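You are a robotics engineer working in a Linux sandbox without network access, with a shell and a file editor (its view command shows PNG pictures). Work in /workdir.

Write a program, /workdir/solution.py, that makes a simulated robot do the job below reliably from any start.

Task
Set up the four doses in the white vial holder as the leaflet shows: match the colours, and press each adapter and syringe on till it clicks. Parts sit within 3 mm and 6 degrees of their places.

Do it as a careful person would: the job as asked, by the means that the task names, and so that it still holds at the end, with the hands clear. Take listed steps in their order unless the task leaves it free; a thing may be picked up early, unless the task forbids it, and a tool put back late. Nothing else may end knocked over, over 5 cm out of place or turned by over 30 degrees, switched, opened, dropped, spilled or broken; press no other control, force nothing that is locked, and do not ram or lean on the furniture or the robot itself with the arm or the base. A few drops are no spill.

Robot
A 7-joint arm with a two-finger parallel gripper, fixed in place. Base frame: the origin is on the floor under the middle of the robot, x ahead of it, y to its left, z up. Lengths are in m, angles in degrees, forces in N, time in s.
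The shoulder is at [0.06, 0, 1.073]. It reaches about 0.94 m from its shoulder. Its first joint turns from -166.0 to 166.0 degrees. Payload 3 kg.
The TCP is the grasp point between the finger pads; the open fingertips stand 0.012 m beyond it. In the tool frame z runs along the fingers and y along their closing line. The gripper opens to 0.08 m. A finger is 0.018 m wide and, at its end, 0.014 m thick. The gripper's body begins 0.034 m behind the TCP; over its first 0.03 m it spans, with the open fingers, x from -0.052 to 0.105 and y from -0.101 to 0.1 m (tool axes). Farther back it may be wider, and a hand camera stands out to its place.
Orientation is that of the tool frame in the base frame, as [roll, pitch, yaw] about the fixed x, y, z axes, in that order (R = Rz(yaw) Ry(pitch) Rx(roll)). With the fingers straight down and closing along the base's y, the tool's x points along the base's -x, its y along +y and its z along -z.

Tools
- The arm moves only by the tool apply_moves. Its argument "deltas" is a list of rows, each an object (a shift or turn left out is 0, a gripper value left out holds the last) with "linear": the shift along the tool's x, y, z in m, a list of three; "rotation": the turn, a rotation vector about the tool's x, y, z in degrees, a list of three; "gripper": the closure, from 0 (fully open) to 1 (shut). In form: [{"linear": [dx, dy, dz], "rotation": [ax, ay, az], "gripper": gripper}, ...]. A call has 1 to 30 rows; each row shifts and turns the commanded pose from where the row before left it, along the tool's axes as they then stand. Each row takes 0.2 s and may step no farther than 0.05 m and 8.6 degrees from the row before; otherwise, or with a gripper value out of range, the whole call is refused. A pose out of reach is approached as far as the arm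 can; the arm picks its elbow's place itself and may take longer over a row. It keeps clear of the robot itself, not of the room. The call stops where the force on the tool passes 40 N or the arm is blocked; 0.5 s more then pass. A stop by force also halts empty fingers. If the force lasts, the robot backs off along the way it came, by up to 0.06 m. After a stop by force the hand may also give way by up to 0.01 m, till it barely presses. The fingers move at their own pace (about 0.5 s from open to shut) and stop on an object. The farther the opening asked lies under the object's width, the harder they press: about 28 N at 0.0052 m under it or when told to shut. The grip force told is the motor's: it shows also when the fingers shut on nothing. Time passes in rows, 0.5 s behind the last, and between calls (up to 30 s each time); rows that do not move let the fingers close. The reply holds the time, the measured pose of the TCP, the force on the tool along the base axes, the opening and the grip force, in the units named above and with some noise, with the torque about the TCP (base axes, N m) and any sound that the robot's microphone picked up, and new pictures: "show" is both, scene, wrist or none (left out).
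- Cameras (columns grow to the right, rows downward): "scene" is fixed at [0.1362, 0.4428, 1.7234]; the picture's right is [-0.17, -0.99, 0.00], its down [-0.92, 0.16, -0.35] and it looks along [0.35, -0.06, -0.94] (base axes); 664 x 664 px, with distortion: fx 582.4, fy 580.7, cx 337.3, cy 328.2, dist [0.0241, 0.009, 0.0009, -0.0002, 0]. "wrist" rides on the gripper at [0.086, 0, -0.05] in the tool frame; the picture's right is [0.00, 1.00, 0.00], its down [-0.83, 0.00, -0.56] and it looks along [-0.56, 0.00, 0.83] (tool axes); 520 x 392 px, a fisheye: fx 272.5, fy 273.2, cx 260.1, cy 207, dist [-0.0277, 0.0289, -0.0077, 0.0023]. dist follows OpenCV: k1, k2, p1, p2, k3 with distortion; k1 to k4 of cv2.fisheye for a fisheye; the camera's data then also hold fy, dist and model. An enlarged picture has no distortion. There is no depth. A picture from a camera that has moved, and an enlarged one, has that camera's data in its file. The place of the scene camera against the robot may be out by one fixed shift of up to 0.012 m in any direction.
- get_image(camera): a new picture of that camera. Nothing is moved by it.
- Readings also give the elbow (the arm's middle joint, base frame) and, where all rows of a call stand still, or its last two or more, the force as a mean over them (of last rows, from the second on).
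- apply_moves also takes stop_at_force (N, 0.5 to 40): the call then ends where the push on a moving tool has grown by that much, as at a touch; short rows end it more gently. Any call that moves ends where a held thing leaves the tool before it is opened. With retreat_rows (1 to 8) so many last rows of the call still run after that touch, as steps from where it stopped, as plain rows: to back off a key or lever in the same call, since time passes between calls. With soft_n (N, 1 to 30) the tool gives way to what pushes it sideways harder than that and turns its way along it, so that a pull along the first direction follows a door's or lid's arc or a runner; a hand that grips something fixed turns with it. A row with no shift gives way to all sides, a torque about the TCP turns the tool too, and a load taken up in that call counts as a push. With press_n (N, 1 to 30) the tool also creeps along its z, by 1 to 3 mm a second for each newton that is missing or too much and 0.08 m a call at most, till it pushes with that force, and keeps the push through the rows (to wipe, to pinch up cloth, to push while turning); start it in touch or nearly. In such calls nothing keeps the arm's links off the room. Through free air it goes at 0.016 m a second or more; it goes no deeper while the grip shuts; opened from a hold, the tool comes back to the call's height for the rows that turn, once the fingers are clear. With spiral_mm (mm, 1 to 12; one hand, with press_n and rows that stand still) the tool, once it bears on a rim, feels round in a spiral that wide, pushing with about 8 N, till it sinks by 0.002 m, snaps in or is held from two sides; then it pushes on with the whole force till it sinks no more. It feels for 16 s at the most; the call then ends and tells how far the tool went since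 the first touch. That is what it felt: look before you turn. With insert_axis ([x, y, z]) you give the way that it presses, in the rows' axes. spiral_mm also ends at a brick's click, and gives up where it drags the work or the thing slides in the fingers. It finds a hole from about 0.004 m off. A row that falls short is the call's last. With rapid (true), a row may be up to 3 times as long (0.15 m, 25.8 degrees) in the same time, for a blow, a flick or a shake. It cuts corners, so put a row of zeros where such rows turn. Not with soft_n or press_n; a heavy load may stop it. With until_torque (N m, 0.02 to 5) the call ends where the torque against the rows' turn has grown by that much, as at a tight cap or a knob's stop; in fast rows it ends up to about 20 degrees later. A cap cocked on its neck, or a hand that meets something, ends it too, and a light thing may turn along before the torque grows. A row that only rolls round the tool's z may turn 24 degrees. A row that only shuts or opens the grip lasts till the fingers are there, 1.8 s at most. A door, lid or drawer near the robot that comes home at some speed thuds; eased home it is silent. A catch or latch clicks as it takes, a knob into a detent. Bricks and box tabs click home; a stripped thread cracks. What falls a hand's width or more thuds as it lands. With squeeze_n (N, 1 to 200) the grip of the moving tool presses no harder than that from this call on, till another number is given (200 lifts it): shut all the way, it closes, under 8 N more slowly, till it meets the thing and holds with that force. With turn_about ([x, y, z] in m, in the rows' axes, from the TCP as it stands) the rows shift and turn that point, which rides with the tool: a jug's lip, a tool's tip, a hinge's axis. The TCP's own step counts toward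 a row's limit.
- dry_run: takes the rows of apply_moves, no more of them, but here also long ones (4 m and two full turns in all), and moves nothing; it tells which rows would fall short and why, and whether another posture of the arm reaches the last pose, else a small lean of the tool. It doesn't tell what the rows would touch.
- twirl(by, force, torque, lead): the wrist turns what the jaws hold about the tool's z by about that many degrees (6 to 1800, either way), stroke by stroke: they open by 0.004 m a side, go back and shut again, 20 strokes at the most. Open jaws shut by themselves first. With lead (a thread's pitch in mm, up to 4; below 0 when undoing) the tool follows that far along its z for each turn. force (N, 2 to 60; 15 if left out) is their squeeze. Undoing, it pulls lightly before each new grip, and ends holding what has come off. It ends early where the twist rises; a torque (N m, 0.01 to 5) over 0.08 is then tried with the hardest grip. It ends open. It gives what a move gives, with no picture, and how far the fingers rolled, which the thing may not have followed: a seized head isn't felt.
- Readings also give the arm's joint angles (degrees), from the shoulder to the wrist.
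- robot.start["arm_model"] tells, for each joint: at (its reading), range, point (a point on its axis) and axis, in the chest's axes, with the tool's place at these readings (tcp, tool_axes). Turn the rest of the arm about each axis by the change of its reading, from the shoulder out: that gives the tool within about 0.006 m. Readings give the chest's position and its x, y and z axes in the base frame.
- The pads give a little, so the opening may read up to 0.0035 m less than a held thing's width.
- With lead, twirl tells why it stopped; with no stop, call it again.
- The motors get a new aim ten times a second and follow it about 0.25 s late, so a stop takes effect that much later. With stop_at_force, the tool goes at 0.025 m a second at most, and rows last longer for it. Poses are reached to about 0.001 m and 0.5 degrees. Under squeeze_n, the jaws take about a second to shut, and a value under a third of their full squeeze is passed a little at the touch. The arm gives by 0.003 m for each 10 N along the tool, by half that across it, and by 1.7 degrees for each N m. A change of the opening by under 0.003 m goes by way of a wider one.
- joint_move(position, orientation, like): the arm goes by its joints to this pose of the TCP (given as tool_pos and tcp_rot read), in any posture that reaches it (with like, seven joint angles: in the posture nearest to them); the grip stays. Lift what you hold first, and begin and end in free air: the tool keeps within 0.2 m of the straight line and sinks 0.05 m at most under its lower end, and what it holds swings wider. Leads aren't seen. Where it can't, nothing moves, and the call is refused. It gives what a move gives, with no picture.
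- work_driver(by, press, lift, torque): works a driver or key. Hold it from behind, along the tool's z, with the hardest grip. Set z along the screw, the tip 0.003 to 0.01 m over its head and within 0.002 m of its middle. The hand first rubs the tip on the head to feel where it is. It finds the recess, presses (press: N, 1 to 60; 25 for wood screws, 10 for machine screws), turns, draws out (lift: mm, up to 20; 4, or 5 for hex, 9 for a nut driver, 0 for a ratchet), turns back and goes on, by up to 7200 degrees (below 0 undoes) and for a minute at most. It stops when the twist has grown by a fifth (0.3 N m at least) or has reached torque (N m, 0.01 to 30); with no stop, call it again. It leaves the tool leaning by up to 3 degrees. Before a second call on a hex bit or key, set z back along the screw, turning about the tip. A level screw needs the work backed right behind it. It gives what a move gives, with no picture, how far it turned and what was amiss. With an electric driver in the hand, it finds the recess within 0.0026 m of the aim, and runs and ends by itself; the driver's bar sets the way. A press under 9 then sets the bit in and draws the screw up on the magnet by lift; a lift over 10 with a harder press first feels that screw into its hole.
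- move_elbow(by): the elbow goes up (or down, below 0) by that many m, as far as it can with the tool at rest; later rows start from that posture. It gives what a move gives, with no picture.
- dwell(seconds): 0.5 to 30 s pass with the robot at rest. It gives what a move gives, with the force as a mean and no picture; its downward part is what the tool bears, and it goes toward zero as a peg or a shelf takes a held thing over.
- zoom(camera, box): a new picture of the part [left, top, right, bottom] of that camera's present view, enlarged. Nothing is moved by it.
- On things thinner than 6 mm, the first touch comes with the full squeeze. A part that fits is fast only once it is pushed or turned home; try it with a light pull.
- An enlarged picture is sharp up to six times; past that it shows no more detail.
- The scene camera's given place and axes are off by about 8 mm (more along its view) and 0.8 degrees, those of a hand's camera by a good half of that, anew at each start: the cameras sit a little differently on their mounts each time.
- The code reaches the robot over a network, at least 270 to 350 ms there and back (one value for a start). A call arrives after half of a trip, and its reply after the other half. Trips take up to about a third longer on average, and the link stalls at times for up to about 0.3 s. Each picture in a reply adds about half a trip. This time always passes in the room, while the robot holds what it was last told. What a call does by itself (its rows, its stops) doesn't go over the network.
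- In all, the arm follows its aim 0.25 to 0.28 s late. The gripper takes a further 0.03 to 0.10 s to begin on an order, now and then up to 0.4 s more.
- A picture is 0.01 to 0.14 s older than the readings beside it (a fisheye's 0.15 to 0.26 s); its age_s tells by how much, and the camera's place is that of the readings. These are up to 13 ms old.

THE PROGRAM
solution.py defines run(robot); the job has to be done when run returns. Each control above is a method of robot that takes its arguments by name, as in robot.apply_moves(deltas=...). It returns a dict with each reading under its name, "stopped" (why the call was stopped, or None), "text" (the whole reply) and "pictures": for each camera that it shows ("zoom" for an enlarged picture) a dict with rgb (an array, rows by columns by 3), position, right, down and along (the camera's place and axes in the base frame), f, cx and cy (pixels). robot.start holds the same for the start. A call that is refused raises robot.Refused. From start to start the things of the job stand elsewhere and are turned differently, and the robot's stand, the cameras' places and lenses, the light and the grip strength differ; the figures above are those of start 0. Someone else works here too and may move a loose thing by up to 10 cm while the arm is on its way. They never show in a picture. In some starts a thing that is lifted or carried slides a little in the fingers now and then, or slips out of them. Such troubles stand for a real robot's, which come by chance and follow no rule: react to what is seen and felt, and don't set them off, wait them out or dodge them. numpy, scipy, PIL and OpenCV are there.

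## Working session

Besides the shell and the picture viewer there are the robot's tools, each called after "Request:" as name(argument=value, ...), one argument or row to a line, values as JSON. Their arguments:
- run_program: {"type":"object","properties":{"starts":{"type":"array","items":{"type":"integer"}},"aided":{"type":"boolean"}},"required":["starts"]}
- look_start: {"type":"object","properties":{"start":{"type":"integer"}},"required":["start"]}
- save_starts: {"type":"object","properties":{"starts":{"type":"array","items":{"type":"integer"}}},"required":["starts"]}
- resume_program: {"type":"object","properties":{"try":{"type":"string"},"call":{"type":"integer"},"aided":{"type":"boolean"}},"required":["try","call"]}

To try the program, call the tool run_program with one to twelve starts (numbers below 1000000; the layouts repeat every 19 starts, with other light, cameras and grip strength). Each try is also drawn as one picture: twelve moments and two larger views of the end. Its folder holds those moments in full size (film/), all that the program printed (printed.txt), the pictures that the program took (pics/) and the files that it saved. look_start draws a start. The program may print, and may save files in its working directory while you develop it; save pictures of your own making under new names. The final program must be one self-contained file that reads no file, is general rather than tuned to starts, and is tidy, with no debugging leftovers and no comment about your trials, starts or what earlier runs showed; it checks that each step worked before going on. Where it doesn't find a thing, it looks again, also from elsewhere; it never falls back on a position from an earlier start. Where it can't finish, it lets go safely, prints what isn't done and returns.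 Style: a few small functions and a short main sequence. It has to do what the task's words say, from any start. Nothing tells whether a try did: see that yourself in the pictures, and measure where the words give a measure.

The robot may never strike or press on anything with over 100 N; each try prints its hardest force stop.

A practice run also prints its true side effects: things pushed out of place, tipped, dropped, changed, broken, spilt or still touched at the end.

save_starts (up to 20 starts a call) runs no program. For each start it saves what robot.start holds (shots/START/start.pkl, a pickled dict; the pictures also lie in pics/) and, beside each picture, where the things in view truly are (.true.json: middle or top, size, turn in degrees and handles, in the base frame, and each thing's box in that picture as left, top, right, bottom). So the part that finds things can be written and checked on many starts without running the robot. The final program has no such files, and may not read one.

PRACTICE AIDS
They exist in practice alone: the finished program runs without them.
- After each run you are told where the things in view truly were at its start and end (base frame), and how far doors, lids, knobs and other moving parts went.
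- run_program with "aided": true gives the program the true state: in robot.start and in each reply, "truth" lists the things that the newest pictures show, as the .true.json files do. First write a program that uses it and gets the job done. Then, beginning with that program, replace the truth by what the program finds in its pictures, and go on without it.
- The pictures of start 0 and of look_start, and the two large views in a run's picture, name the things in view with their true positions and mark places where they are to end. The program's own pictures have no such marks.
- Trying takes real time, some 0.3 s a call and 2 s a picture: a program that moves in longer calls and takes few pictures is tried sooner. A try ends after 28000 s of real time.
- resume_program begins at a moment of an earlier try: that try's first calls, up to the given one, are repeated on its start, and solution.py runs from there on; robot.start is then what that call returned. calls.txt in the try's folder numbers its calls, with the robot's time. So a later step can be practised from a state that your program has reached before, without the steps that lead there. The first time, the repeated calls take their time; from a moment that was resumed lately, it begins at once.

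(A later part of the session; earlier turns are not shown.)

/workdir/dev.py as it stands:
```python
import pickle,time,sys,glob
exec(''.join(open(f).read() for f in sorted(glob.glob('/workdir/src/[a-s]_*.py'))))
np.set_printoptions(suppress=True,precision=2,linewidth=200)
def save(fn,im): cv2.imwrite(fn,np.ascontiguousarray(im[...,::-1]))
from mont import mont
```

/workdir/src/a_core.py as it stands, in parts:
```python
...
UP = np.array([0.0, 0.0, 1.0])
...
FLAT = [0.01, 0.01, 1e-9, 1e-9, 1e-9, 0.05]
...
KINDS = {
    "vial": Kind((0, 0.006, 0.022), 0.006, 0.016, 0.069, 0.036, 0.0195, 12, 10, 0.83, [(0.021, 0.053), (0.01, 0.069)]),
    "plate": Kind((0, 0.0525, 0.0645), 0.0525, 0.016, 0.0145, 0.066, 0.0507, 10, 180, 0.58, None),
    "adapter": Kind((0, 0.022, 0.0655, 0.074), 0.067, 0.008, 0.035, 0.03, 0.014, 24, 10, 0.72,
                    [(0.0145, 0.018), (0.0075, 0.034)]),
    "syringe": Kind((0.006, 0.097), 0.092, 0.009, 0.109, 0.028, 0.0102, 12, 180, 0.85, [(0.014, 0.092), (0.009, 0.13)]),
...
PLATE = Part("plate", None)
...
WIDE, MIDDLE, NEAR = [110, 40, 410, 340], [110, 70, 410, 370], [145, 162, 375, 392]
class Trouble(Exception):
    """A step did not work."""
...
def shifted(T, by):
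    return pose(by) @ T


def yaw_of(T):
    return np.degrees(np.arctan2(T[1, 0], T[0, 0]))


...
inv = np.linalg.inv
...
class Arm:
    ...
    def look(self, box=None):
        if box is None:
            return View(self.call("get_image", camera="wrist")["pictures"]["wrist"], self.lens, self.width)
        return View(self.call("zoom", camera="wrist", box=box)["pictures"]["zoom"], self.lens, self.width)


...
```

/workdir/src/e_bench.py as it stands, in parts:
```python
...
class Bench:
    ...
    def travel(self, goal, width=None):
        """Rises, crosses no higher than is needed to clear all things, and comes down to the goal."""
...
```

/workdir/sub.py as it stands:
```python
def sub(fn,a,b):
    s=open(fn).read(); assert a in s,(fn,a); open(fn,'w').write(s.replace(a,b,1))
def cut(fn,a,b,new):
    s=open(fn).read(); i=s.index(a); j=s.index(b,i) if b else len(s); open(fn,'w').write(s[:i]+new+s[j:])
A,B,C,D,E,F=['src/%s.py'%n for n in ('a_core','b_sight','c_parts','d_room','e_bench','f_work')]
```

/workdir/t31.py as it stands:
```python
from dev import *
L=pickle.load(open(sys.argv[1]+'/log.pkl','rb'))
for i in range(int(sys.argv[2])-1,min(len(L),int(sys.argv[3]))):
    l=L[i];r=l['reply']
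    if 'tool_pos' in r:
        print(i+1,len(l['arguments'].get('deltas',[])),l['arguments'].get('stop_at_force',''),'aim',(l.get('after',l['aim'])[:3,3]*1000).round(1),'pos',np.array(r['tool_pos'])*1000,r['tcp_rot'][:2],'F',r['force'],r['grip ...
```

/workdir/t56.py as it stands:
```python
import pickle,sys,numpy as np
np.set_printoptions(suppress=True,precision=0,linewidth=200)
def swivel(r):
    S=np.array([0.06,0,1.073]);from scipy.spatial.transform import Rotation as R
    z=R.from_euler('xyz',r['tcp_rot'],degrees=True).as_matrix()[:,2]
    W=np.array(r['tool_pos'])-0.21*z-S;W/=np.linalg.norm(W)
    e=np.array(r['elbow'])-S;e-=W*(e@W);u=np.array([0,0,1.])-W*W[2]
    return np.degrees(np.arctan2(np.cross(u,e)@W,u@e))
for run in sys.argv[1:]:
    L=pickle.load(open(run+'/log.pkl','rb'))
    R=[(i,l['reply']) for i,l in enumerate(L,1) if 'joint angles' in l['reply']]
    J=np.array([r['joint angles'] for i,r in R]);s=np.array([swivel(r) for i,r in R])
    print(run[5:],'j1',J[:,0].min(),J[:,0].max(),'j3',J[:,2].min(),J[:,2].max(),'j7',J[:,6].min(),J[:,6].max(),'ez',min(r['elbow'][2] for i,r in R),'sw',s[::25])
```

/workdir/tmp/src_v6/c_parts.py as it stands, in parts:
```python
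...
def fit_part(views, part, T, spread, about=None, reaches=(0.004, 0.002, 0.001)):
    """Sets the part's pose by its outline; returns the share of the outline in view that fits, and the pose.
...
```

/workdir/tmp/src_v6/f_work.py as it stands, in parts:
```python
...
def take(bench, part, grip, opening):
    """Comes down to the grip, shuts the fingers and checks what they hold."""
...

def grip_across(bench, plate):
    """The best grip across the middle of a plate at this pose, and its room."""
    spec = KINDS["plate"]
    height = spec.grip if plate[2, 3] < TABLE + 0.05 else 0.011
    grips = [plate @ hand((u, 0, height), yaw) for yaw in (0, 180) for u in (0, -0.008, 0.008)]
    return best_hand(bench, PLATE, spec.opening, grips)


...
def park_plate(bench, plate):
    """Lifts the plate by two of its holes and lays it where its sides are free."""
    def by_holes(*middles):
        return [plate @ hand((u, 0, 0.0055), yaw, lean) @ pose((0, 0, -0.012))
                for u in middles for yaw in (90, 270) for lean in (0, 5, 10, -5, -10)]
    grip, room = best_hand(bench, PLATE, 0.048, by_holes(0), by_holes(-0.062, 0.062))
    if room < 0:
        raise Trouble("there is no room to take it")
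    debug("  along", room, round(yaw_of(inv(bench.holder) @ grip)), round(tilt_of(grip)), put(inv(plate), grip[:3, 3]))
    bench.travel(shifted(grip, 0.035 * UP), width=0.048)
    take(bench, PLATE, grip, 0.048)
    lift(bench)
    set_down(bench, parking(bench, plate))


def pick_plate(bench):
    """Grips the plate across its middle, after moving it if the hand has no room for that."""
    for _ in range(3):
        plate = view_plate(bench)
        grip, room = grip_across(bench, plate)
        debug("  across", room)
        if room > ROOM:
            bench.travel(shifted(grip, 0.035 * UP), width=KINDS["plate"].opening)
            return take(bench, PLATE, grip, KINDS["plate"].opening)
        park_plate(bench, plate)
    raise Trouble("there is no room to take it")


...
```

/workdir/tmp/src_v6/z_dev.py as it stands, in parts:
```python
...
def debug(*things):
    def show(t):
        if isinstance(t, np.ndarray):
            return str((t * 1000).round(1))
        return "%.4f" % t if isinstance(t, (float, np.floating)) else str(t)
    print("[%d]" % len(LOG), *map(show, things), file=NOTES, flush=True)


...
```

Request:
run_program(
  starts=[68,74,70,69,49,57,61,65,80,84,79,81],
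  aided=true,
)

```text
start 68: the program ran to its end; ended at 717 s after 352 calls; force stops 0; side effects: none; picture: runs/035_start68/film.png
truly, at the start (base frame, m): neck plate middle [0.463, 0.535, 0.746], turned -43.0 degrees; blue band vial middle [0.345, 0.773, 0.775], turned -1.0 degrees; red band vial middle [0.12, 0.555, 0.775], turned 93.0 degrees; green band vial middle [0.238, 0.48, 0.775], turned -51.0 degrees; yellow band vial middle [0.094, 0.475, 0.775], turned -179.0 degrees; blue vial adapter middle [0.275, 0.677, 0.757], turned 34.0 degrees; blue band syringe middle [0.619, 0.401, 0.811], turned -47.0 degrees; red vial adapter middle [0.351, 0.414, 0.757], turned -93.0 degrees; red band syringe middle [0.539, 0.325, 0.811], turned -47.0 degrees; green vial adapter middle [0.251, 0.6, 0.757], turned -75.0 degrees; green band syringe middle [0.58, 0.363, 0.811], turned -47.0 degrees; yellow vial adapter middle [0.391, 0.261, 0.757], turned -55.0 degrees; yellow band syringe middle [0.497, 0.286, 0.811], turned -47.0 degrees; syringe stand middle [0.558, 0.344, 0.76], turned -47.0 degrees
truly, at the end (base frame, m): neck plate middle [0.387, 0.471, 0.799], turned -45.0 degrees; blue band vial middle [0.32, 0.537, 0.781], turned 49.0 degrees; red band vial middle [0.364, 0.493, 0.781], turned 93.0 degrees; green band vial middle [0.408, 0.45, 0.781], turned -51.0 degrees; yellow band vial middle [0.451, 0.406, 0.781], turned 31.0 degrees; blue vial adapter middle [0.32, 0.537, 0.824], turned 35.0 degrees; blue band syringe middle [0.321, 0.537, 0.897], turned -47.0 degrees; red vial adapter middle [0.365, 0.493, 0.824], turned -94.0 degrees; red band syringe middle [0.365, 0.493, 0.897], turned -45.0 degrees; green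 vial adapter middle [0.408, 0.45, 0.824], turned -76.0 degrees; green band syringe middle [0.409, 0.45, 0.897], turned -45.0 degrees; yellow vial adapter middle [0.452, 0.406, 0.824], turned -54.0 degrees; yellow band syringe middle [0.452, 0.406, 0.897], turned -45.0 degrees; syringe stand middle [0.558, 0.344, 0.76], turned -47.0 degrees
truly, parts that move: left spill locker door turns from 0 (shut) to 105 (open) degrees: 0 at the start, 0 to 0 on the way, 0 at the end; brown ward carton back top flap turns from 90 (shut) to 0 (open) degrees: 0 at the start, 0 to 0 on the way, 0 at the end; brown ward carton right bottom flap turns from 90 (shut) to 0 (open) degrees: -0 at the start, -0 to -0 on the way, -0 at the end; brown ward carton right wall turns from 90 (shut) to 0 (open) degrees: 2 at the start, 2 to 2 on the way, 2 at the end; brown ward carton right top flap turns from 90 (shut) to 0 (open) degrees: -0 at the start, -0 to -0 on the way, -0 at the end
Trouble with the neck plate: the hand met something on its way down.
All four doses are set up.

start 74: the program ran to its end; ended at 599 s after 329 calls; force stops 0; side effects: none; picture: runs/035_start74/film.png
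truly, at the start (base frame, m): neck plate middle [0.427, 0.453, 0.746], turned -43.0 degrees; blue band vial middle [0.243, 0.53, 0.775], turned 133.0 degrees; red band vial middle [0.121, 0.487, 0.775], turned -74.0 degrees; green band vial middle [0.274, 0.6, 0.775], turned -180.0 degrees; yellow band vial middle [0.2, 0.468, 0.775], turned -37.0 degrees; blue vial adapter middle [0.277, 0.315, 0.757], turned 31.0 degrees; blue band syringe middle [0.559, 0.29, 0.811], turned -41.0 degrees; red vial adapter middle [0.293, 0.253, 0.757], turned 180.0 degrees; red band syringe middle [0.488, 0.205, 0.811], turned -41.0 degrees; green vial adapter middle [0.211, 0.279, 0.757], turned -127.0 degrees; green band syringe middle [0.525, 0.247, 0.811], turned -41.0 degrees; yellow vial adapter middle [0.193, 0.391, 0.757], turned 58.0 degrees; yellow band syringe middle [0.45, 0.162, 0.811], turned -41.0 degrees; dose leaflet middle [0.499, 0.635, 0.873], turned -53.0 degrees; syringe stand middle [0.505, 0.226, 0.76], turned -40.0 degrees
truly, at the end (base frame, m): neck plate middle [0.352, 0.366, 0.799], turned -45.0 degrees; blue band vial middle [0.286, 0.432, 0.781], turned 133.0 degrees; red band vial middle [0.33, 0.388, 0.781], turned -74.0 degrees; green band vial middle [0.373, 0.344, 0.781], turned -180.0 degrees; yellow band vial middle [0.417, 0.3, 0.781], turned 173.0 degrees; blue vial adapter middle [0.286, 0.432, 0.824], turned 31.0 degrees; blue band syringe middle [0.286, 0.431, 0.897], turned -44.0 degrees; red vial adapter middle [0.33, 0.388, 0.824], turned 179.0 degrees; red band syringe middle [0.331, 0.388, 0.897], turned -45.0 degrees; green vial adapter middle [0.374, 0.344, 0.824], turned -128.0 degrees; green band syringe middle [0.374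, 0.344, 0.897], turned -45.0 degrees; yellow vial adapter middle [0.417, 0.3, 0.824], turned 99.0 degrees; yellow band syringe middle [0.418, 0.3, 0.897], turned -44.0 degrees; syringe stand middle [0.506, 0.226, 0.76], turned -40.0 degrees
truly, parts that move: left spill locker door turns from 0 (shut) to 105 (open) degrees: 0 at the start, 0 to 0 on the way, 0 at the end; brown ward carton right wall turns from 90 (shut) to 0 (open) degrees: 2 at the start, 2 to 2 on the way, 2 at the end; brown ward carton right bottom flap turns from 90 (shut) to 0 (open) degrees: -0 at the start, -0 to -0 on the way, -0 at the end
All four doses are set up.

start 70: the program ran to its end; ended at 614 s after 331 calls; force stops 0; side effects: none; picture: runs/035_start70/film.png
truly, at the start (base frame, m): neck plate middle [0.428, 0.452, 0.746], turned -43.0 degrees; blue band vial middle [0.116, 0.476, 0.775], turned 68.0 degrees; red band vial middle [0.073, 0.417, 0.775], turned 145.0 degrees; green band vial middle [0.263, 0.597, 0.775], turned 19.0 degrees; yellow band vial middle [0.188, 0.316, 0.775], turned 132.0 degrees; blue vial adapter middle [0.147, 0.396, 0.757], turned -102.0 degrees; blue band syringe middle [0.56, 0.288, 0.811], turned -39.0 degrees; red vial adapter middle [0.373, 0.242, 0.757], turned -42.0 degrees; red band syringe middle [0.491, 0.201, 0.811], turned -39.0 degrees; green vial adapter middle [0.333, 0.303, 0.757], turned -178.0 degrees; green band syringe middle [0.527, 0.245, 0.811], turned -39.0 degrees; yellow vial adapter middle [0.292, 0.166, 0.757], turned -85.0 degrees; yellow band syringe middle [0.455, 0.157, 0.811], turned -39.0 degrees; syringe stand middle [0.507, 0.223, 0.76], turned -39.0 degrees; left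 spill locker door middle [0.842, 0.156, 0.925], turned to 0.0 degrees (shut 0.0, open 105.0); dose leaflet middle [0.556, 0.558, 0.873], turned -47.0 degrees
truly, at the end (base frame, m): neck plate middle [0.352, 0.366, 0.799], turned -45.0 degrees; blue band vial middle [0.286, 0.432, 0.781], turned 69.0 degrees; red band vial middle [0.329, 0.388, 0.781], turned 146.0 degrees; green band vial middle [0.373, 0.344, 0.781], turned 19.0 degrees; yellow band vial middle [0.417, 0.3, 0.781], turned 102.0 degrees; blue vial adapter middle [0.286, 0.432, 0.824], turned -100.0 degrees; blue band syringe middle [0.286, 0.432, 0.897], turned -45.0 degrees; red vial adapter middle [0.329, 0.388, 0.824], turned -39.0 degrees; red band syringe middle [0.329, 0.388, 0.897], turned -44.0 degrees; green vial adapter middle [0.373, 0.344, 0.824], turned -178.0 degrees; green band syringe middle [0.373, 0.344, 0.897], turned -44.0 degrees; yellow vial adapter middle [0.417, 0.3, 0.824], turned -124.0 degrees; yellow band syringe middle [0.417, 0.3, 0.897], turned -44.0 degrees; syringe stand middle [0.507, 0.223, 0.76], turned -39.0 degrees; dose leaflet middle [0.556, 0.558, 0.873], turned -47.0 degrees
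truly, parts that move: left spill locker door turns from 0 (shut) to 105 (open) degrees: 0 at the start, 0 to 0 on the way, 0 at the end; brown ward carton right wall turns from 90 (shut) to 0 (open) degrees: 2 at the start, 2 to 2 on the way, 2 at the end; brown ward carton right bottom flap turns from 90 (shut) to 0 (open) degrees: -0 at the start, -0 to -0 on the way, -0 at the end; brown ward carton right top flap turns from 90 (shut) to 0 (open) degrees: -0 at the start, -0 to -0 on the way, -0 at the end
All four doses are set up.

start 69: the program ran to its end; ended at 623 s after 324 calls; force stops 0; side effects: none; picture: runs/035_start69/film.png
truly, at the start (base frame, m): neck plate middle [0.461, 0.671, 0.746], turned -58.0 degrees; blue band vial middle [0.224, 0.765, 0.775], turned 139.0 degrees; red band vial middle [0.353, 0.44, 0.775], turned 21.0 degrees; green band vial middle [0.318, 0.809, 0.775], turned 88.0 degrees; yellow band vial middle [0.131, 0.699, 0.775], turned 134.0 degrees; blue vial adapter middle [0.168, 0.603, 0.757], turned 38.0 degrees; blue band syringe middle [0.585, 0.502, 0.811], turned -45.0 degrees; red vial adapter middle [0.412, 0.345, 0.757], turned -127.0 degrees; red band syringe middle [0.507, 0.423, 0.811], turned -45.0 degrees; green vial adapter middle [0.208, 0.487, 0.757], turned 55.0 degrees; green band syringe middle [0.547, 0.462, 0.811], turned -45.0 degrees; yellow vial adapter middle [0.274, 0.518, 0.757], turned 76.0 degrees; yellow band syringe middle [0.466, 0.382, 0.811], turned -45.0 degrees; syringe stand middle [0.525, 0.442, 0.76], turned -45.0 degrees
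truly, at the end (base frame, m): neck plate middle [0.352, 0.578, 0.799], turned -45.0 degrees; blue band vial middle [0.286, 0.644, 0.781], turned 139.0 degrees; red band vial middle [0.329, 0.6, 0.781], turned 21.0 degrees; green band vial middle [0.374, 0.555, 0.781], turned 28.0 degrees; yellow band vial middle [0.418, 0.512, 0.781], turned 133.0 degrees; blue vial adapter middle [0.286, 0.644, 0.824], turned 41.0 degrees; blue band syringe middle [0.286, 0.644, 0.897], turned -45.0 degrees; red vial adapter middle [0.329, 0.6, 0.824], turned -126.0 degrees; red band syringe middle [0.33, 0.6, 0.897], turned -45.0 degrees; green vial adapter middle [0.374, 0.555, 0.824], turned 56.0 degrees; green band syringe middle [0.375, 0.555, 0.897], turned -45.0 degrees; yellow vial adapter middle [0.418, 0.512, 0.824], turned 74.0 degrees; yellow band syringe middle [0.418, 0.512, 0.897], turned -45.0 degrees; syringe stand middle [0.526, 0.443, 0.76], turned -45.0 degrees
truly, parts that move: left spill locker door turns from 0 (shut) to 105 (open) degrees: 0 at the start, 0 to 0 on the way, 0 at the end; brown ward carton right top flap turns from 90 (shut) to 0 (open) degrees: -0 at the start, -0 to -0 on the way, -0 at the end; brown ward carton right wall turns from 90 (shut) to 0 (open) degrees: 2 at the start, 2 to 2 on the way, 2 at the end; brown ward carton right bottom flap turns from 90 (shut) to 0 (open) degrees: -0 at the start, -0 to -0 on the way, -0 at the end
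All four doses are set up.

start 49: the program ran to its end; ended at 690 s after 360 calls; force stops 0; side effects: none; picture: runs/035_start49/film.png
truly, at the start (base frame, m): neck plate middle [0.463, 0.535, 0.746], turned -43.0 degrees; blue band vial middle [0.345, 0.773, 0.775], turned -1.0 degrees; red band vial middle [0.12, 0.555, 0.775], turned 93.0 degrees; green band vial middle [0.238, 0.48, 0.775], turned -51.0 degrees; yellow band vial middle [0.094, 0.475, 0.775], turned -179.0 degrees; blue vial adapter middle [0.275, 0.677, 0.757], turned 34.0 degrees; blue band syringe middle [0.619, 0.401, 0.811], turned -47.0 degrees; red vial adapter middle [0.351, 0.414, 0.757], turned -93.0 degrees; red band syringe middle [0.539, 0.325, 0.811], turned -47.0 degrees; green vial adapter middle [0.251, 0.6, 0.757], turned -75.0 degrees; green band syringe middle [0.58, 0.363, 0.811], turned -47.0 degrees; yellow vial adapter middle [0.391, 0.261, 0.757], turned -55.0 degrees; yellow band syringe middle [0.497, 0.286, 0.811], turned -47.0 degrees; red tape gun middle [0.097, 0.732, 0.769], turned 55.0 degrees
truly, at the end (base frame, m): neck plate middle [0.387, 0.472, 0.799], turned -45.0 degrees; blue band vial middle [0.321, 0.538, 0.781], turned 39.0 degrees; red band vial middle [0.364, 0.493, 0.781], turned 92.0 degrees; green band vial middle [0.408, 0.449, 0.781], turned -52.0 degrees; yellow band vial middle [0.452, 0.406, 0.781], turned 33.0 degrees; blue vial adapter middle [0.321, 0.538, 0.824], turned 34.0 degrees; blue band syringe middle [0.321, 0.538, 0.897], turned -45.0 degrees; red vial adapter middle [0.364, 0.493, 0.824], turned -94.0 degrees; red band syringe middle [0.364, 0.493, 0.897], turned -45.0 degrees; green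 vial adapter middle [0.408, 0.449, 0.824], turned -76.0 degrees; green band syringe middle [0.409, 0.449, 0.897], turned -45.0 degrees; yellow vial adapter middle [0.452, 0.406, 0.824], turned -52.0 degrees; yellow band syringe middle [0.452, 0.406, 0.897], turned -45.0 degrees; syringe stand middle [0.558, 0.344, 0.76], turned -47.0 degrees
truly, parts that move: left spill locker door turns from 0 (shut) to 105 (open) degrees: 0 at the start, 0 to 0 on the way, 0 at the end; brown ward carton right top flap turns from 90 (shut) to 0 (open) degrees: -0 at the start, -0 to -0 on the way, -0 at the end; brown ward carton right bottom flap turns from 90 (shut) to 0 (open) degrees: -0 at the start, -0 to -0 on the way, -0 at the end; brown ward carton right wall turns from 90 (shut) to 0 (open) degrees: 2 at the start, 2 to 2 on the way, 2 at the end
Trouble with the neck plate: it is not in the fingers.
All four doses are set up.

start 57: the program ran to its end; ended at 746 s after 374 calls; force stops 0; side effects: none; picture: runs/035_start57/film.png
truly, at the start (base frame, m): neck plate middle [0.534, 0.578, 0.746], turned -44.0 degrees; blue band vial middle [0.343, 0.455, 0.775], turned -144.0 degrees; red band vial middle [0.198, 0.53, 0.775], turned -67.0 degrees; green band vial middle [0.389, 0.726, 0.775], turned -62.0 degrees; yellow band vial middle [0.278, 0.63, 0.775], turned -23.0 degrees; blue vial adapter middle [0.355, 0.345, 0.757], turned -53.0 degrees; blue band syringe middle [0.682, 0.402, 0.811], turned -51.0 degrees; red vial adapter middle [0.306, 0.529, 0.757], turned 39.0 degrees; red band syringe middle [0.597, 0.332, 0.811], turned -51.0 degrees; green vial adapter middle [0.43, 0.264, 0.757], turned 114.0 degrees;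 green band syringe middle [0.64, 0.367, 0.811], turned -51.0 degrees; yellow vial adapter middle [0.502, 0.145, 0.757], turned 25.0 degrees; yellow band syringe middle [0.551, 0.297, 0.811], turned -51.0 degrees
truly, at the end (base frame, m): neck plate middle [0.458, 0.472, 0.799], turned -45.0 degrees; blue band vial middle [0.391, 0.538, 0.781], turned 143.0 degrees; red band vial middle [0.435, 0.494, 0.781], turned -67.0 degrees; green band vial middle [0.479, 0.451, 0.781], turned -62.0 degrees; yellow band vial middle [0.522, 0.406, 0.781], turned -34.0 degrees; blue vial adapter middle [0.391, 0.538, 0.824], turned -50.0 degrees; blue band syringe middle [0.391, 0.538, 0.897], turned -45.0 degrees; red vial adapter middle [0.435, 0.494, 0.824], turned 39.0 degrees; red band syringe middle [0.436, 0.494, 0.897], turned -45.0 degrees; green vial adapter middle [0.479, 0.451, 0.824], turned 115.0 degrees; green band syringe middle [0.48, 0.45, 0.897], turned -45.0 degrees; yellow vial adapter middle [0.522, 0.406, 0.824], turned 7.0 degrees; yellow band syringe middle [0.523, 0.406, 0.897], turned -45.0 degrees; syringe stand middle [0.617, 0.35, 0.76], turned -51.0 degrees
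truly, parts that move: left spill locker door turns from 0 (shut) to 105 (open) degrees: 0 at the start, 0 to 0 on the way, 0 at the end; brown ward carton right bottom flap turns from 90 (shut) to 0 (open) degrees: -0 at the start, -0 to -0 on the way, -0 at the end; brown ward carton right wall turns from 90 (shut) to 0 (open) degrees: 2 at the start, 2 to 2 on the way, 2 at the end; brown ward carton right top flap turns from 90 (shut) to 0 (open) degrees: -0 at the start, -0 to -0 on the way, -0 at the end
Trouble with the vial of dose 1: it is no longer where it was seen.
Trouble with the adapter of dose 4: it slipped out.
All four doses are set up.

start 61: the program ran to its end; ended at 615 s after 325 calls; force stops 0; side effects: none; picture: runs/035_start61/film.png
truly, at the start (base frame, m): neck plate middle [0.789, 0.186, 0.746], turned -96.0 degrees; blue band vial middle [0.473, 0.34, 0.775], turned -6.0 degrees; red band vial middle [0.581, 0.318, 0.775], turned 9.0 degrees; green band vial middle [0.692, 0.316, 0.775], turned 168.0 degrees; yellow band vial middle [0.484, 0.209, 0.775], turned 53.0 degrees; blue vial adapter middle [0.565, 0.024, 0.757], turned -107.0 degrees; blue band syringe middle [0.752, -0.088, 0.811], turned -84.0 degrees; red vial adapter middle [0.557, 0.203, 0.757], turned 95.0 degrees; red band syringe middle [0.642, -0.101, 0.811], turned -84.0 degrees; green vial adapter middle [0.56, 0.108, 0.757], turned 28.0 degrees; green band syringe middle [0.697, -0.095, 0.811], turned -84.0 degrees; yellow vial adapter middle [0.479, 0.084, 0.757], turned -20.0 degrees; yellow band syringe middle [0.584, -0.106, 0.811], turned -84.0 degrees; red tape gun middle [0.636, 0.499, 0.769], turned 10.0 degrees
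truly, at the end (base frame, m): neck plate middle [0.657, 0.11, 0.799], turned -90.0 degrees; blue band vial middle [0.657, 0.204, 0.781], turned -5.0 degrees; red band vial middle [0.657, 0.142, 0.781], turned 5.0 degrees; green band vial middle [0.657, 0.079, 0.781], turned 169.0 degrees; yellow band vial middle [0.657, 0.017, 0.781], turned -97.0 degrees; blue vial adapter middle [0.657, 0.204, 0.824], turned -107.0 degrees; blue band syringe middle [0.657, 0.203, 0.897], turned -90.0 degrees; red vial adapter middle [0.657, 0.141, 0.824], turned 91.0 degrees; red band syringe middle [0.658, 0.141, 0.897], turned -90.0 degrees; green vial adapter middle [0.657, 0.079, 0.824], turned 30.0 degrees; green band syringe middle [0.658, 0.078, 0.897], turned -90.0 degrees; yellow vial adapter middle [0.657, 0.017, 0.824], turned 20.0 degrees; yellow band syringe middle [0.657, 0.017, 0.897], turned -90.0 degrees; syringe stand middle [0.669, -0.097, 0.76], turned -84.0 degrees
truly, parts that move: left spill locker door turns from 0 (shut) to 105 (open) degrees: 0 at the start, 0 to 0 on the way, 0 at the end; brown ward carton right bottom flap turns from 90 (shut) to 0 (open) degrees: -0 at the start, -0 to -0 on the way, -0 at the end; brown ward carton right wall turns from 90 (shut) to 0 (open) degrees: 2 at the start, 2 to 2 on the way, 2 at the end
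All four doses are set up.

start 65: the program ran to its end; ended at 579 s after 312 calls; force stops 0; side effects: none; picture: runs/035_start65/film.png
truly, at the start (base frame, m): neck plate middle [0.583, 0.14, 0.746], turned -70.0 degrees; blue band vial middle [0.295, 0.272, 0.775], turned -154.0 degrees; red band vial middle [0.44, 0.319, 0.775], turned -13.0 degrees; green band vial middle [0.387, 0.184, 0.775], turned -40.0 degrees; yellow band vial middle [0.303, 0.138, 0.775], turned -29.0 degrees; blue vial adapter middle [0.361, 0.033, 0.757], turned 13.0 degrees; blue band syringe middle [0.583, -0.166, 0.811], turned -94.0 degrees; red vial adapter middle [0.306, -0.113, 0.757], turned 84.0 degrees; red band syringe middle [0.473, -0.159, 0.811], turned -94.0 degrees; green vial adapter middle [0.361, -0.033, 0.757], turned -39.0 degrees; green band syringe middle [0.529, -0.163, 0.811], turned -94.0 degrees; yellow vial adapter middle [0.278, 0.019, 0.757], turned 24.0 degrees; yellow band syringe middle [0.416, -0.154, 0.811], turned -94.0 degrees
truly, at the end (base frame, m): neck plate middle [0.457, 0.06, 0.799], turned -90.0 degrees; blue band vial middle [0.457, 0.153, 0.781], turned -155.0 degrees; red band vial middle [0.456, 0.092, 0.781], turned -12.0 degrees; green band vial middle [0.457, 0.03, 0.781], turned -39.0 degrees; yellow band vial middle [0.457, -0.032, 0.781], turned 11.0 degrees; blue vial adapter middle [0.457, 0.153, 0.824], turned 14.0 degrees; blue band syringe middle [0.458, 0.153, 0.897], turned -90.0 degrees; red vial adapter middle [0.456, 0.092, 0.824], turned 85.0 degrees; red band syringe middle [0.457, 0.091, 0.897], turned -90.0 degrees; green vial adapter middle [0.457, 0.03, 0.824], turned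 -39.0 degrees; green band syringe middle [0.458, 0.029, 0.897], turned -90.0 degrees; yellow vial adapter middle [0.457, -0.032, 0.824], turned 44.0 degrees; yellow band syringe middle [0.457, -0.033, 0.897], turned -90.0 degrees; syringe stand middle [0.5, -0.16, 0.76], turned -94.0 degrees; dose leaflet middle [0.775, 0.121, 0.873], turned -92.0 degrees
truly, parts that move: left spill locker door turns from 0 (shut) to 105 (open) degrees: 0 at the start, 0 to 0 on the way, 0 at the end; brown ward carton right bottom flap turns from 90 (shut) to 0 (open) degrees: -0 at the start, -0 to -0 on the way, -0 at the end; brown ward carton right wall turns from 90 (shut) to 0 (open) degrees: 2 at the start, 2 to 2 on the way, 2 at the end; brown ward carton right top flap turns from 90 (shut) to 0 (open) degrees: -0 at the start, -0 to -0 on the way, -0 at the end
All four doses are set up.

start 80: the program ran to its end; ended at 652 s after 326 calls; force stops 0; side effects: none; picture: runs/035_start80/film.png
truly, at the start (base frame, m): neck plate middle [0.789, 0.186, 0.746], turned -96.0 degrees; blue band vial middle [0.473, 0.34, 0.775], turned -6.0 degrees; red band vial middle [0.581, 0.318, 0.775], turned 9.0 degrees; green band vial middle [0.692, 0.316, 0.775], turned 168.0 degrees; yellow band vial middle [0.484, 0.209, 0.775], turned 53.0 degrees; blue vial adapter middle [0.565, 0.024, 0.757], turned -107.0 degrees; blue band syringe middle [0.752, -0.088, 0.811], turned -84.0 degrees; red vial adapter middle [0.557, 0.203, 0.757], turned 95.0 degrees; red band syringe middle [0.642, -0.101, 0.811], turned -84.0 degrees; green vial adapter middle [0.56, 0.108, 0.757], turned 28.0 degrees; green band syringe middle [0.697, -0.095, 0.811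], turned -84.0 degrees; yellow vial adapter middle [0.479, 0.084, 0.757], turned -20.0 degrees; yellow band syringe middle [0.584, -0.106, 0.811], turned -84.0 degrees
truly, at the end (base frame, m): neck plate middle [0.657, 0.11, 0.799], turned -90.0 degrees; blue band vial middle [0.657, 0.204, 0.781], turned -81.0 degrees; red band vial middle [0.657, 0.142, 0.781], turned 9.0 degrees; green band vial middle [0.656, 0.08, 0.781], turned 169.0 degrees; yellow band vial middle [0.656, 0.018, 0.781], turned 43.0 degrees; blue vial adapter middle [0.657, 0.204, 0.824], turned -105.0 degrees; blue band syringe middle [0.658, 0.204, 0.897], turned -90.0 degrees; red vial adapter middle [0.657, 0.142, 0.824], turned 94.0 degrees; red band syringe middle [0.658, 0.142, 0.897], turned -90.0 degrees; green vial adapter middle [0.656, 0.08, 0.824], turned 28.0 degrees; green band syringe middle [0.657, 0.079, 0.897], turned -90.0 degrees; yellow vial adapter middle [0.656, 0.018, 0.824], turned 20.0 degrees; yellow band syringe middle [0.657, 0.018, 0.897], turned -89.0 degrees; syringe stand middle [0.668, -0.097, 0.76], turned -84.0 degrees
truly, parts that move: left spill locker door turns from 0 (shut) to 105 (open) degrees: 0 at the start, 0 to 0 on the way, 0 at the end; brown ward carton right bottom flap turns from 90 (shut) to 0 (open) degrees: -0 at the start, -0 to -0 on the way, -0 at the end; brown ward carton right wall turns from 90 (shut) to 0 (open) degrees: 2 at the start, 2 to 2 on the way, 2 at the end; brown ward carton right top flap turns from 90 (shut) to 0 (open) degrees: -0 at the start, -0 to -0 on the way, -0 at the end
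Trouble with the vial of dose 1: it is no longer where it was seen.
All four doses are set up.

start 84: the program ran to its end; ended at 605 s after 313 calls; force stops 0; side effects: none; picture: runs/035_start84/film.png
truly, at the start (base frame, m): neck plate middle [0.583, 0.14, 0.746], turned -70.0 degrees; blue band vial middle [0.295, 0.272, 0.775], turned -154.0 degrees; red band vial middle [0.44, 0.319, 0.775], turned -13.0 degrees; green band vial middle [0.387, 0.184, 0.775], turned -40.0 degrees; yellow band vial middle [0.303, 0.138, 0.775], turned -29.0 degrees; blue vial adapter middle [0.361, 0.033, 0.757], turned 13.0 degrees; blue band syringe middle [0.583, -0.166, 0.811], turned -94.0 degrees; red vial adapter middle [0.306, -0.113, 0.757], turned 84.0 degrees; red band syringe middle [0.473, -0.159, 0.811], turned -94.0 degrees; green vial adapter middle [0.361, -0.033, 0.757], turned -39.0 degrees; green band syringe middle [0.529, -0.163, 0.811], turned -94.0 degrees; yellow vial adapter middle [0.278, 0.019, 0.757], turned 24.0 degrees; yellow band syringe middle [0.416, -0.154, 0.811], turned -94.0 degrees; red tape gun middle [0.436, 0.449, 0.769], turned 10.0 degrees
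truly, at the end (base frame, m): neck plate middle [0.457, 0.06, 0.799], turned -90.0 degrees; blue band vial middle [0.456, 0.154, 0.781], turned -154.0 degrees; red band vial middle [0.457, 0.092, 0.781], turned -12.0 degrees; green band vial middle [0.457, 0.03, 0.781], turned -39.0 degrees; yellow band vial middle [0.457, -0.032, 0.781], turned 21.0 degrees; blue vial adapter middle [0.457, 0.154, 0.824], turned 14.0 degrees; blue band syringe middle [0.457, 0.153, 0.897], turned -90.0 degrees; red vial adapter middle [0.457, 0.092, 0.824], turned 85.0 degrees; red band syringe middle [0.457, 0.092, 0.897], turned -90.0 degrees; green vial adapter middle [0.457, 0.03, 0.824], turned -38.0 degrees; green band syringe middle [0.458, 0.029, 0.897], turned -90.0 degrees; yellow vial adapter middle [0.457, -0.032, 0.824], turned 43.0 degrees; yellow band syringe middle [0.458, -0.033, 0.897], turned -90.0 degrees; syringe stand middle [0.5, -0.16, 0.76], turned -94.0 degrees; dose leaflet middle [0.775, 0.121, 0.873], turned -92.0 degrees
truly, parts that move: left spill locker door turns from 0 (shut) to 105 (open) degrees: 0 at the start, 0 to 0 on the way, 0 at the end; brown ward carton right bottom flap turns from 90 (shut) to 0 (open) degrees: -0 at the start, -0 to -0 on the way, -0 at the end; brown ward carton right wall turns from 90 (shut) to 0 (open) degrees: 2 at the start, 2 to 2 on the way, 2 at the end
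All four doses are set up.

start 79: the program ran to its end; ended at 623 s after 310 calls; force stops 0; side effects: none; picture: runs/035_start79/film.png
truly, at the start (base frame, m): neck plate middle [0.46, 0.521, 0.746], turned -28.0 degrees; blue band vial middle [0.293, 0.405, 0.775], turned 176.0 degrees; red band vial middle [0.144, 0.425, 0.775], turned -141.0 degrees; green band vial middle [0.221, 0.651, 0.775], turned 131.0 degrees; yellow band vial middle [0.146, 0.584, 0.775], turned 109.0 degrees; blue vial adapter middle [0.215, 0.465, 0.757], turned -80.0 degrees; blue band syringe middle [0.56, 0.322, 0.811], turned -45.0 degrees; red vial adapter middle [0.291, 0.26, 0.757], turned 121.0 degrees; red band syringe middle [0.483, 0.243, 0.811], turned -45.0 degrees; green vial adapter middle [0.303, 0.614, 0.757], turned 120.0 degrees; green band syringe middle [0.522, 0.283, 0.811], turned -45.0 degrees; yellow vial adapter middle [0.173, 0.354, 0.757], turned 31.0 degrees; yellow band syringe middle [0.441, 0.204, 0.811], turned -45.0 degrees; syringe stand middle [0.501, 0.263, 0.76], turned -45.0 degrees
truly, at the end (base frame, m): neck plate middle [0.351, 0.437, 0.799], turned -45.0 degrees; blue band vial middle [0.285, 0.503, 0.781], turned 175.0 degrees; red band vial middle [0.329, 0.459, 0.781], turned -141.0 degrees; green band vial middle [0.374, 0.415, 0.781], turned 131.0 degrees; yellow band vial middle [0.416, 0.371, 0.781], turned 119.0 degrees; blue vial adapter middle [0.285, 0.503, 0.824], turned -79.0 degrees; blue band syringe middle [0.286, 0.503, 0.897], turned -45.0 degrees; red vial adapter middle [0.329, 0.459, 0.824], turned 121.0 degrees; red band syringe middle [0.33, 0.458, 0.897], turned -45.0 degrees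; green vial adapter middle [0.374, 0.415, 0.824], turned 118.0 degrees; green band syringe middle [0.374, 0.415, 0.897], turned -45.0 degrees; yellow vial adapter middle [0.416, 0.371, 0.824], turned 30.0 degrees; yellow band syringe middle [0.417, 0.371, 0.897], turned -45.0 degrees; syringe stand middle [0.501, 0.263, 0.76], turned -45.0 degrees
truly, parts that move: left spill locker door turns from 0 (shut) to 105 (open) degrees: 0 at the start, 0 to 0 on the way, 0 at the end; brown ward carton right top flap turns from 90 (shut) to 0 (open) degrees: -0 at the start, -0 to -0 on the way, -0 at the end; brown ward carton right wall turns from 90 (shut) to 0 (open) degrees: 2 at the start, 2 to 2 on the way, 2 at the end
All four doses are set up.

start 81: the program ran to its end; ended at 697 s after 356 calls; force stops 0; side effects: none; picture: runs/035_start81/film.png
truly, at the start (base frame, m): neck plate middle [0.444, 0.51, 0.746], turned -47.0 degrees; blue band vial middle [0.137, 0.413, 0.775], turned 12.0 degrees; red band vial middle [0.162, 0.54, 0.775], turned -117.0 degrees; green band vial middle [0.284, 0.621, 0.775], turned -128.0 degrees; yellow band vial middle [0.271, 0.36, 0.775], turned -141.0 degrees; blue vial adapter middle [0.202, 0.292, 0.757], turned -136.0 degrees; blue band syringe middle [0.492, 0.271, 0.811], turned -44.0 degrees; red vial adapter middle [0.202, 0.488, 0.757], turned -58.0 degrees; red band syringe middle [0.415, 0.192, 0.811], turned -44.0 degrees; green vial adapter middle [0.196, 0.352, 0.757], turned -149.0 degrees; green band syringe middle [0.455, 0.232, 0.811], turned -44.0 degrees; yellow vial adapter middle [0.328, 0.324, 0.757], turned 16.0 degrees; yellow band syringe middle [0.375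, 0.151, 0.811], turned -44.0 degrees; syringe stand middle [0.433, 0.211, 0.76], turned -44.0 degrees; left spill locker door middle [0.842, 0.227, 0.925], turned to 0.0 degrees (shut 0.0, open 105.0)
truly, at the end (base frame, m): neck plate middle [0.351, 0.437, 0.799], turned -45.0 degrees; blue band vial middle [0.285, 0.503, 0.781], turned 13.0 degrees; red band vial middle [0.328, 0.458, 0.781], turned -117.0 degrees; green band vial middle [0.373, 0.414, 0.781], turned -128.0 degrees; yellow band vial middle [0.416, 0.371, 0.781], turned -91.0 degrees; blue vial adapter middle [0.285, 0.503, 0.824], turned -134.0 degrees; blue band syringe middle [0.285, 0.502, 0.897], turned -45.0 degrees; red vial adapter middle [0.329, 0.458, 0.824], turned -58.0 degrees; red band syringe middle [0.329, 0.458, 0.897], turned -45.0 degrees; green vial adapter middle [0.373, 0.414, 0.824], turned -147.0 degrees; green band syringe middle [0.373, 0.414, 0.897], turned -45.0 degrees; yellow vial adapter middle [0.416, 0.37, 0.824], turned -6.0 degrees; yellow band syringe middle [0.417, 0.37, 0.897], turned -44.0 degrees; syringe stand middle [0.434, 0.211, 0.76], turned -44.0 degrees
truly, parts that move: left spill locker door turns from 0 (shut) to 105 (open) degrees: 0 at the start, 0 to 0 on the way, 0 at the end; brown ward carton right wall turns from 90 (shut) to 0 (open) degrees: 2 at the start, 2 to 2 on the way, 2 at the end
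Trouble with the neck plate: the hand met something on its way down.
All four doses are set up.
```

```bash
cd /workdir && python rep.py runs/035_* && python t56.py runs/035_*
```

```text
035_start49 OK worst [np.float64(1.3), 1] calls 360 t 690.3
   [116] neck plate moved [81. 50.  0.] tilt 0 (last seen 115)
   [61]   held 0.0191 0.9800 [-0.   0.4 -5.6] tilt 0.0 yaw 0.0 [0. 0. 0.]
   [123] TROUBLE plate None it is not in the fingers
   extra presses 1
035_start57 OK worst [np.float64(1.2), 1] calls 374 t 745.5
   [26] blue band vial moved [-78.  -1.   0.] tilt 0 (last seen 25)
   [27] blue band vial moved [-13.   0.   0.] tilt 0 (last seen 26)
   [248] yellow vial adapter moved [ 13.  63. -10.] tilt 0 (last seen 247)
   [27] TROUBLE vial 0 it is no longer where it was seen
   [248] STOP stopped in row 15: the held thing left the tool; the commanded pose is now the measured one
   [248] HEARD thud
   [248] TROUBLE adapter 3 it slipped out
   extra presses 1
035_start61 OK worst [np.float64(1.3), 1] calls 325 t 615.2
   extra presses 1
035_start65 OK worst [np.float64(1.2), 1] calls 312 t 578.8
035_start68 OK worst [np.float64(1.4), 1] calls 352 t 717.2
   [117] TROUBLE plate None the hand met something on its way down
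   extra presses 1
035_start69 OK worst [np.float64(1.4), 1] calls 324 t 622.9
   extra presses 1
035_start70 OK worst [np.float64(1.2), 0] calls 331 t 613.9
   extra presses 1
035_start74 OK worst [np.float64(1.2), 1] calls 329 t 598.8
   extra presses 1
035_start79 OK worst [np.float64(1.5), 1] calls 310 t 622.8
035_start80 OK worst [np.float64(1.4), 0] calls 326 t 652.3
   [26] blue band vial moved [46. 64.  0.] tilt 0 (last seen 25)
   [27] blue band vial moved [4. 6. 0.] tilt 0 (last seen 26)
   [27] TROUBLE vial 0 it is no longer where it was seen
035_start81 OK worst [np.float64(1.2), 1] calls 356 t 696.5
   [114] neck plate moved [ 54. -65.   0.] tilt 0 (last seen 113)
   [119] TROUBLE plate None the hand met something on its way down
   extra presses 1
035_start84 OK worst [np.float64(1.6), 1] calls 313 t 605.1
   [219]   held 0.0141 0.7500 [ 1.9 -0.4  4.7] tilt -0.6 yaw 0.0 [ 4.  0. -3.]
035_start49 j1 24.0 83.5 j3 -29.4 34.9 j7 -173.2 93.8 ez 1.1066 sw [-4.  8.  5. -2. -5.  6. -2. -7. -3.  0. -1.]
035_start57 j1 25.6 77.4 j3 -19.9 27.6 j7 -101.1 90.1 ez 1.1074 sw [-1.  1. -4. -2. -7.  0. -3. -3.  0. -2. -2.]
035_start61 j1 -9.4 30.8 j3 -17.6 23.8 j7 -109.9 88.1 ez 1.1256 sw [-1. 11. 13. -3.  8.  3.  3.  0.  1.  1.]
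035_start65 j1 -36.7 39.6 j3 -32.2 45.9 j7 -110.5 86.9 ez 1.2849 sw [  5.  -0.   0. -14.   1.   4.   3.  -2.  -2.  21.]
035_start68 j1 30.2 84.4 j3 -30.7 32.1 j7 -172.8 89.6 ez 1.1051 sw [-1. 15. 10. -5. 17. -0. -2. -7.  2. -3. -3.]
035_start69 j1 35.2 79.9 j3 -14.8 24.1 j7 -147.7 90.1 ez 1.0864 sw [ -0.   8.   7. -11.   2.  -3.  -4.  -7.  -2.  -2.]
035_start70 j1 16.0 68.3 j3 -28.5 37.3 j7 -120.8 85.5 ez 1.2635 sw [-3.  7. 11. 17.  2.  7.  2. 16.  0. -1.]
035_start74 j1 17.1 68.1 j3 -28.4 44.8 j7 -119.4 109.3 ez 1.2605 sw [ 1.  3.  1.  3.  6.  3.  4. -4. -1. -1.]
035_start79 j1 27.3 70.4 j3 -21.2 41.4 j7 -111.6 90.3 ez 1.229 sw [-4.  8. 13.  9.  7.  7.  5.  0.  0.]
035_start80 j1 -17.1 34.9 j3 -18.2 37.3 j7 -108.0 90.1 ez 1.1488 sw [-1.  4. -5. -2. 10.  5.  3.  1.  1.  2.]
035_start81 j1 21.9 69.8 j3 -20.6 47.0 j7 -123.3 91.1 ez 1.233 sw [-6.  9. 12.  8.  3.  4.  4.  1. -5. -1.  0.]
035_start84 j1 -35.0 39.0 j3 -31.9 46.8 j7 -109.9 86.0 ez 1.2836 sw [11. -1. -0.  1. -2.  4.  2. -2. -4. -0.]
```

```bash
cd /workdir && grep -n -A12 '^\[110\]' runs/035_start68/notes.txt | head -30; python t31.py runs/035_start68 109 120; grep -n -A14 '^\[11[0-9]\] plate' runs/035_start49/notes.txt | head -40; python t31.py runs/035_start49 112 126
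```

```text
110 10  aim [452.6 522.4 940. ] pos [451.2 520.2 940.2] [180.0, -0.1] F [0.8, 0.3, -1.0] 0.08 0.1  
112 29  aim [462.2 534.  792.5] pos [461.7 531.2 791.6] [180.0, 0.3] F [0.8, 0.1, -0.1] 0.0482 0.0  
113 3  aim [462.2 534.  792.5] pos [461.7 531.3 791.7] [180.0, 0.3] F [-0.6, 0.7, 0.5] 0.0482 0.1  
114 3 5 aim [462.2 534.  784. ] pos [462.5 535.2 784.3] [-179.7, -0.1] F [-0.7, 0.9, -0.1] 0.0482 0.1  
115 3 5 aim [462.2 534.  776.4] pos [462.7 534.8 776.2] [179.8, -0.3] F [-0.1, 0.2, -0.7] 0.0482 0.0  
116 2 5 aim [462.2 534.  768.5] pos [462.7 534.  768.7] [180.0, 0.3] F [0.6, -0.4, -0.8] 0.0482 0.0  
117 5 4 aim [461.2 534.3 764.7] pos [461.2 534.3 764.7] [-180.0, 0.4] F [0.1, -0.2, -0.3] 0.0482 0.2 stopped in row 4: the force on the tool changed by as much a 
118 3  aim [462.2 534.  804.7] pos [461.7 532.8 805.6] [-179.9, 0.2] F [0.0, -0.7, 0.3] 0.0482 0.0  
119 6  aim [ 462.2  534.  1040. ] pos [ 462.2  533.7 1041.2] [-179.9, 0.1] F [0.9, -0.7, 0.6] 0.0482 0.0  
120 0  aim [ 462.2  534.  1040. ] pos [ 462.   533.7 1040.3] [-179.9, 0.2] F [0.3, -0.1, 0.9] 0.0482 0.1  
59:[115] plate 0.9402 [462.  534.5 740. ] -43.2104 [ 0.8 -1.   0. ]
60-[115]   across -0.0112
61-[115]   along 0.0280 92 0 [-0.   0.  17.5]
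62-[123] TROUBLE plate None it is not in the fingers
63-[141]   stock plate None [1.05, 0.13, 0.12]
64-[141]   stock adapter 0 [0.79, 0.22, 0.19, 0.2]
65-[141]   stock adapter 1 [0.91, 0.24, 0.2, 0.19]
66-[141]   stock adapter 2 [0.83, 0.24, 0.09, 0.13]
67-[141]   stock adapter 3 [0.88, 0.29, 0.17, 0.21]
68-[141]   stock syringe 0 [0.85, 0.29]
69-[141]   stock syringe 1 [0.86, 0.44]
70-[141]   stock syringe 2 [0.85, 0.32]
71-[141]   stock syringe 3 [0.89, 0.42]
72-[144] plate 0.9348 [543.6 585.2 740. ] -49.1233 [ 0.3 -1.2  0. ]
73-[144]   across -0.0179
113 0  aim [ 358.   358.7 1010. ] pos [ 357.8  358.7 1009.7] [179.7, 10.0] F [-0.7, 0.1, 0.1] 0.0795 0.1  
114 10  aim [451.1 524.5 940. ] pos [450.4 524.4 939.4] [-179.8, 0.3] F [0.2, -0.3, 0.0] 0.0795 0.1  
116 29  aim [462.  534.5 792.5] pos [461.3 534.7 792. ] [179.7, -0.2] F [-0.1, 0.2, 0.4] 0.0475 0.2  
117 3  aim [462.  534.5 792.5] pos [461.3 534.8 792.1] [179.7, -0.2] F [0.5, -0.6, -0.8] 0.0475 0.1  
118 2 5 aim [462.  534.5 784.2] pos [462.9 533.5 783.7] [-180.0, 0.3] F [-0.8, 0.0, 0.1] 0.0475 0.0  
119 2 5 aim [462.  534.5 776.1] pos [462.6 534.6 777.8] [-179.9, -0.4] F [0.1, 0.3, 0.3] 0.0475 0.0  
120 3 5 aim [462.  534.5 768.5] pos [462.1 534.4 768.3] [179.9, 0.2] F [0.0, -0.3, 0.3] 0.0475 0.1  
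121 5 4 aim [462.  534.5 757.5] pos [462.8 534.4 756.6] [179.9, 0.3] F [0.8, -0.6, -1.1] 0.0475 0.0  
122 1  aim [462.  534.5 757.5] pos [462.5 534.7 756.7] [-179.8, 0.1] F [0.7, 0.7, 0.4] 0.0 15.7  
124 3  aim [462.  534.5 797.5] pos [462.4 533.7 796.9] [-179.8, 0.1] F [0.0, 0.3, -0.1] 0.0 15.9  
125 7  aim [ 462.   534.5 1040. ] pos [ 461.8  534.3 1037.7] [-179.8, 0.1] F [0.0, -0.3, -0.3] 0.0 15.9  
126 0  aim [ 462.   534.5 1040. ] pos [ 462.2  534.5 1040.2] [-179.9, 0.0] F [0.6, 0.1, -0.1] 0.0 15.9  
```

```bash
cd /workdir && cat > e19.py <<'EOF'
from sub import *
sub(F,'''def grip_across(bench, plate):''','''def take_plate(bench, grip, opening):
    """Goes over the grip, makes sure that the plate still lies there, and takes it."""
    bench.travel(shifted(grip, 0.04 * UP), width=opening)
    share, plate = fit_part([bench.arm.look(WIDE)], PLATE, bench.places[PLATE], FLAT)
    debug("  hoverplate", share, (plate - bench.places[PLATE])[:3, 3], yaw_of(inv(plate) @ bench.places[PLATE]))
    if share < 0.3:
        raise Trouble("it is no longer where it was seen")
    take(bench, PLATE, grip, opening)


def grip_across(bench, plate):''')
sub(F,'''    bench.travel(shifted(grip, 0.035 * UP), width=0.048)
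    take(bench, PLATE, grip, 0.048)
''','''    take_plate(bench, grip, 0.048)
''')
sub(F,'''            bench.travel(shifted(grip, 0.035 * UP), width=KINDS["plate"].opening)
            return take(bench, PLATE, grip, KINDS["plate"].opening)
''','''            return take_plate(bench, grip, KINDS["plate"].opening)
''')
EOF
python e19.py && ./build.sh src/z_dev.py && python -c "import solution"
```

```text
(no output)
```

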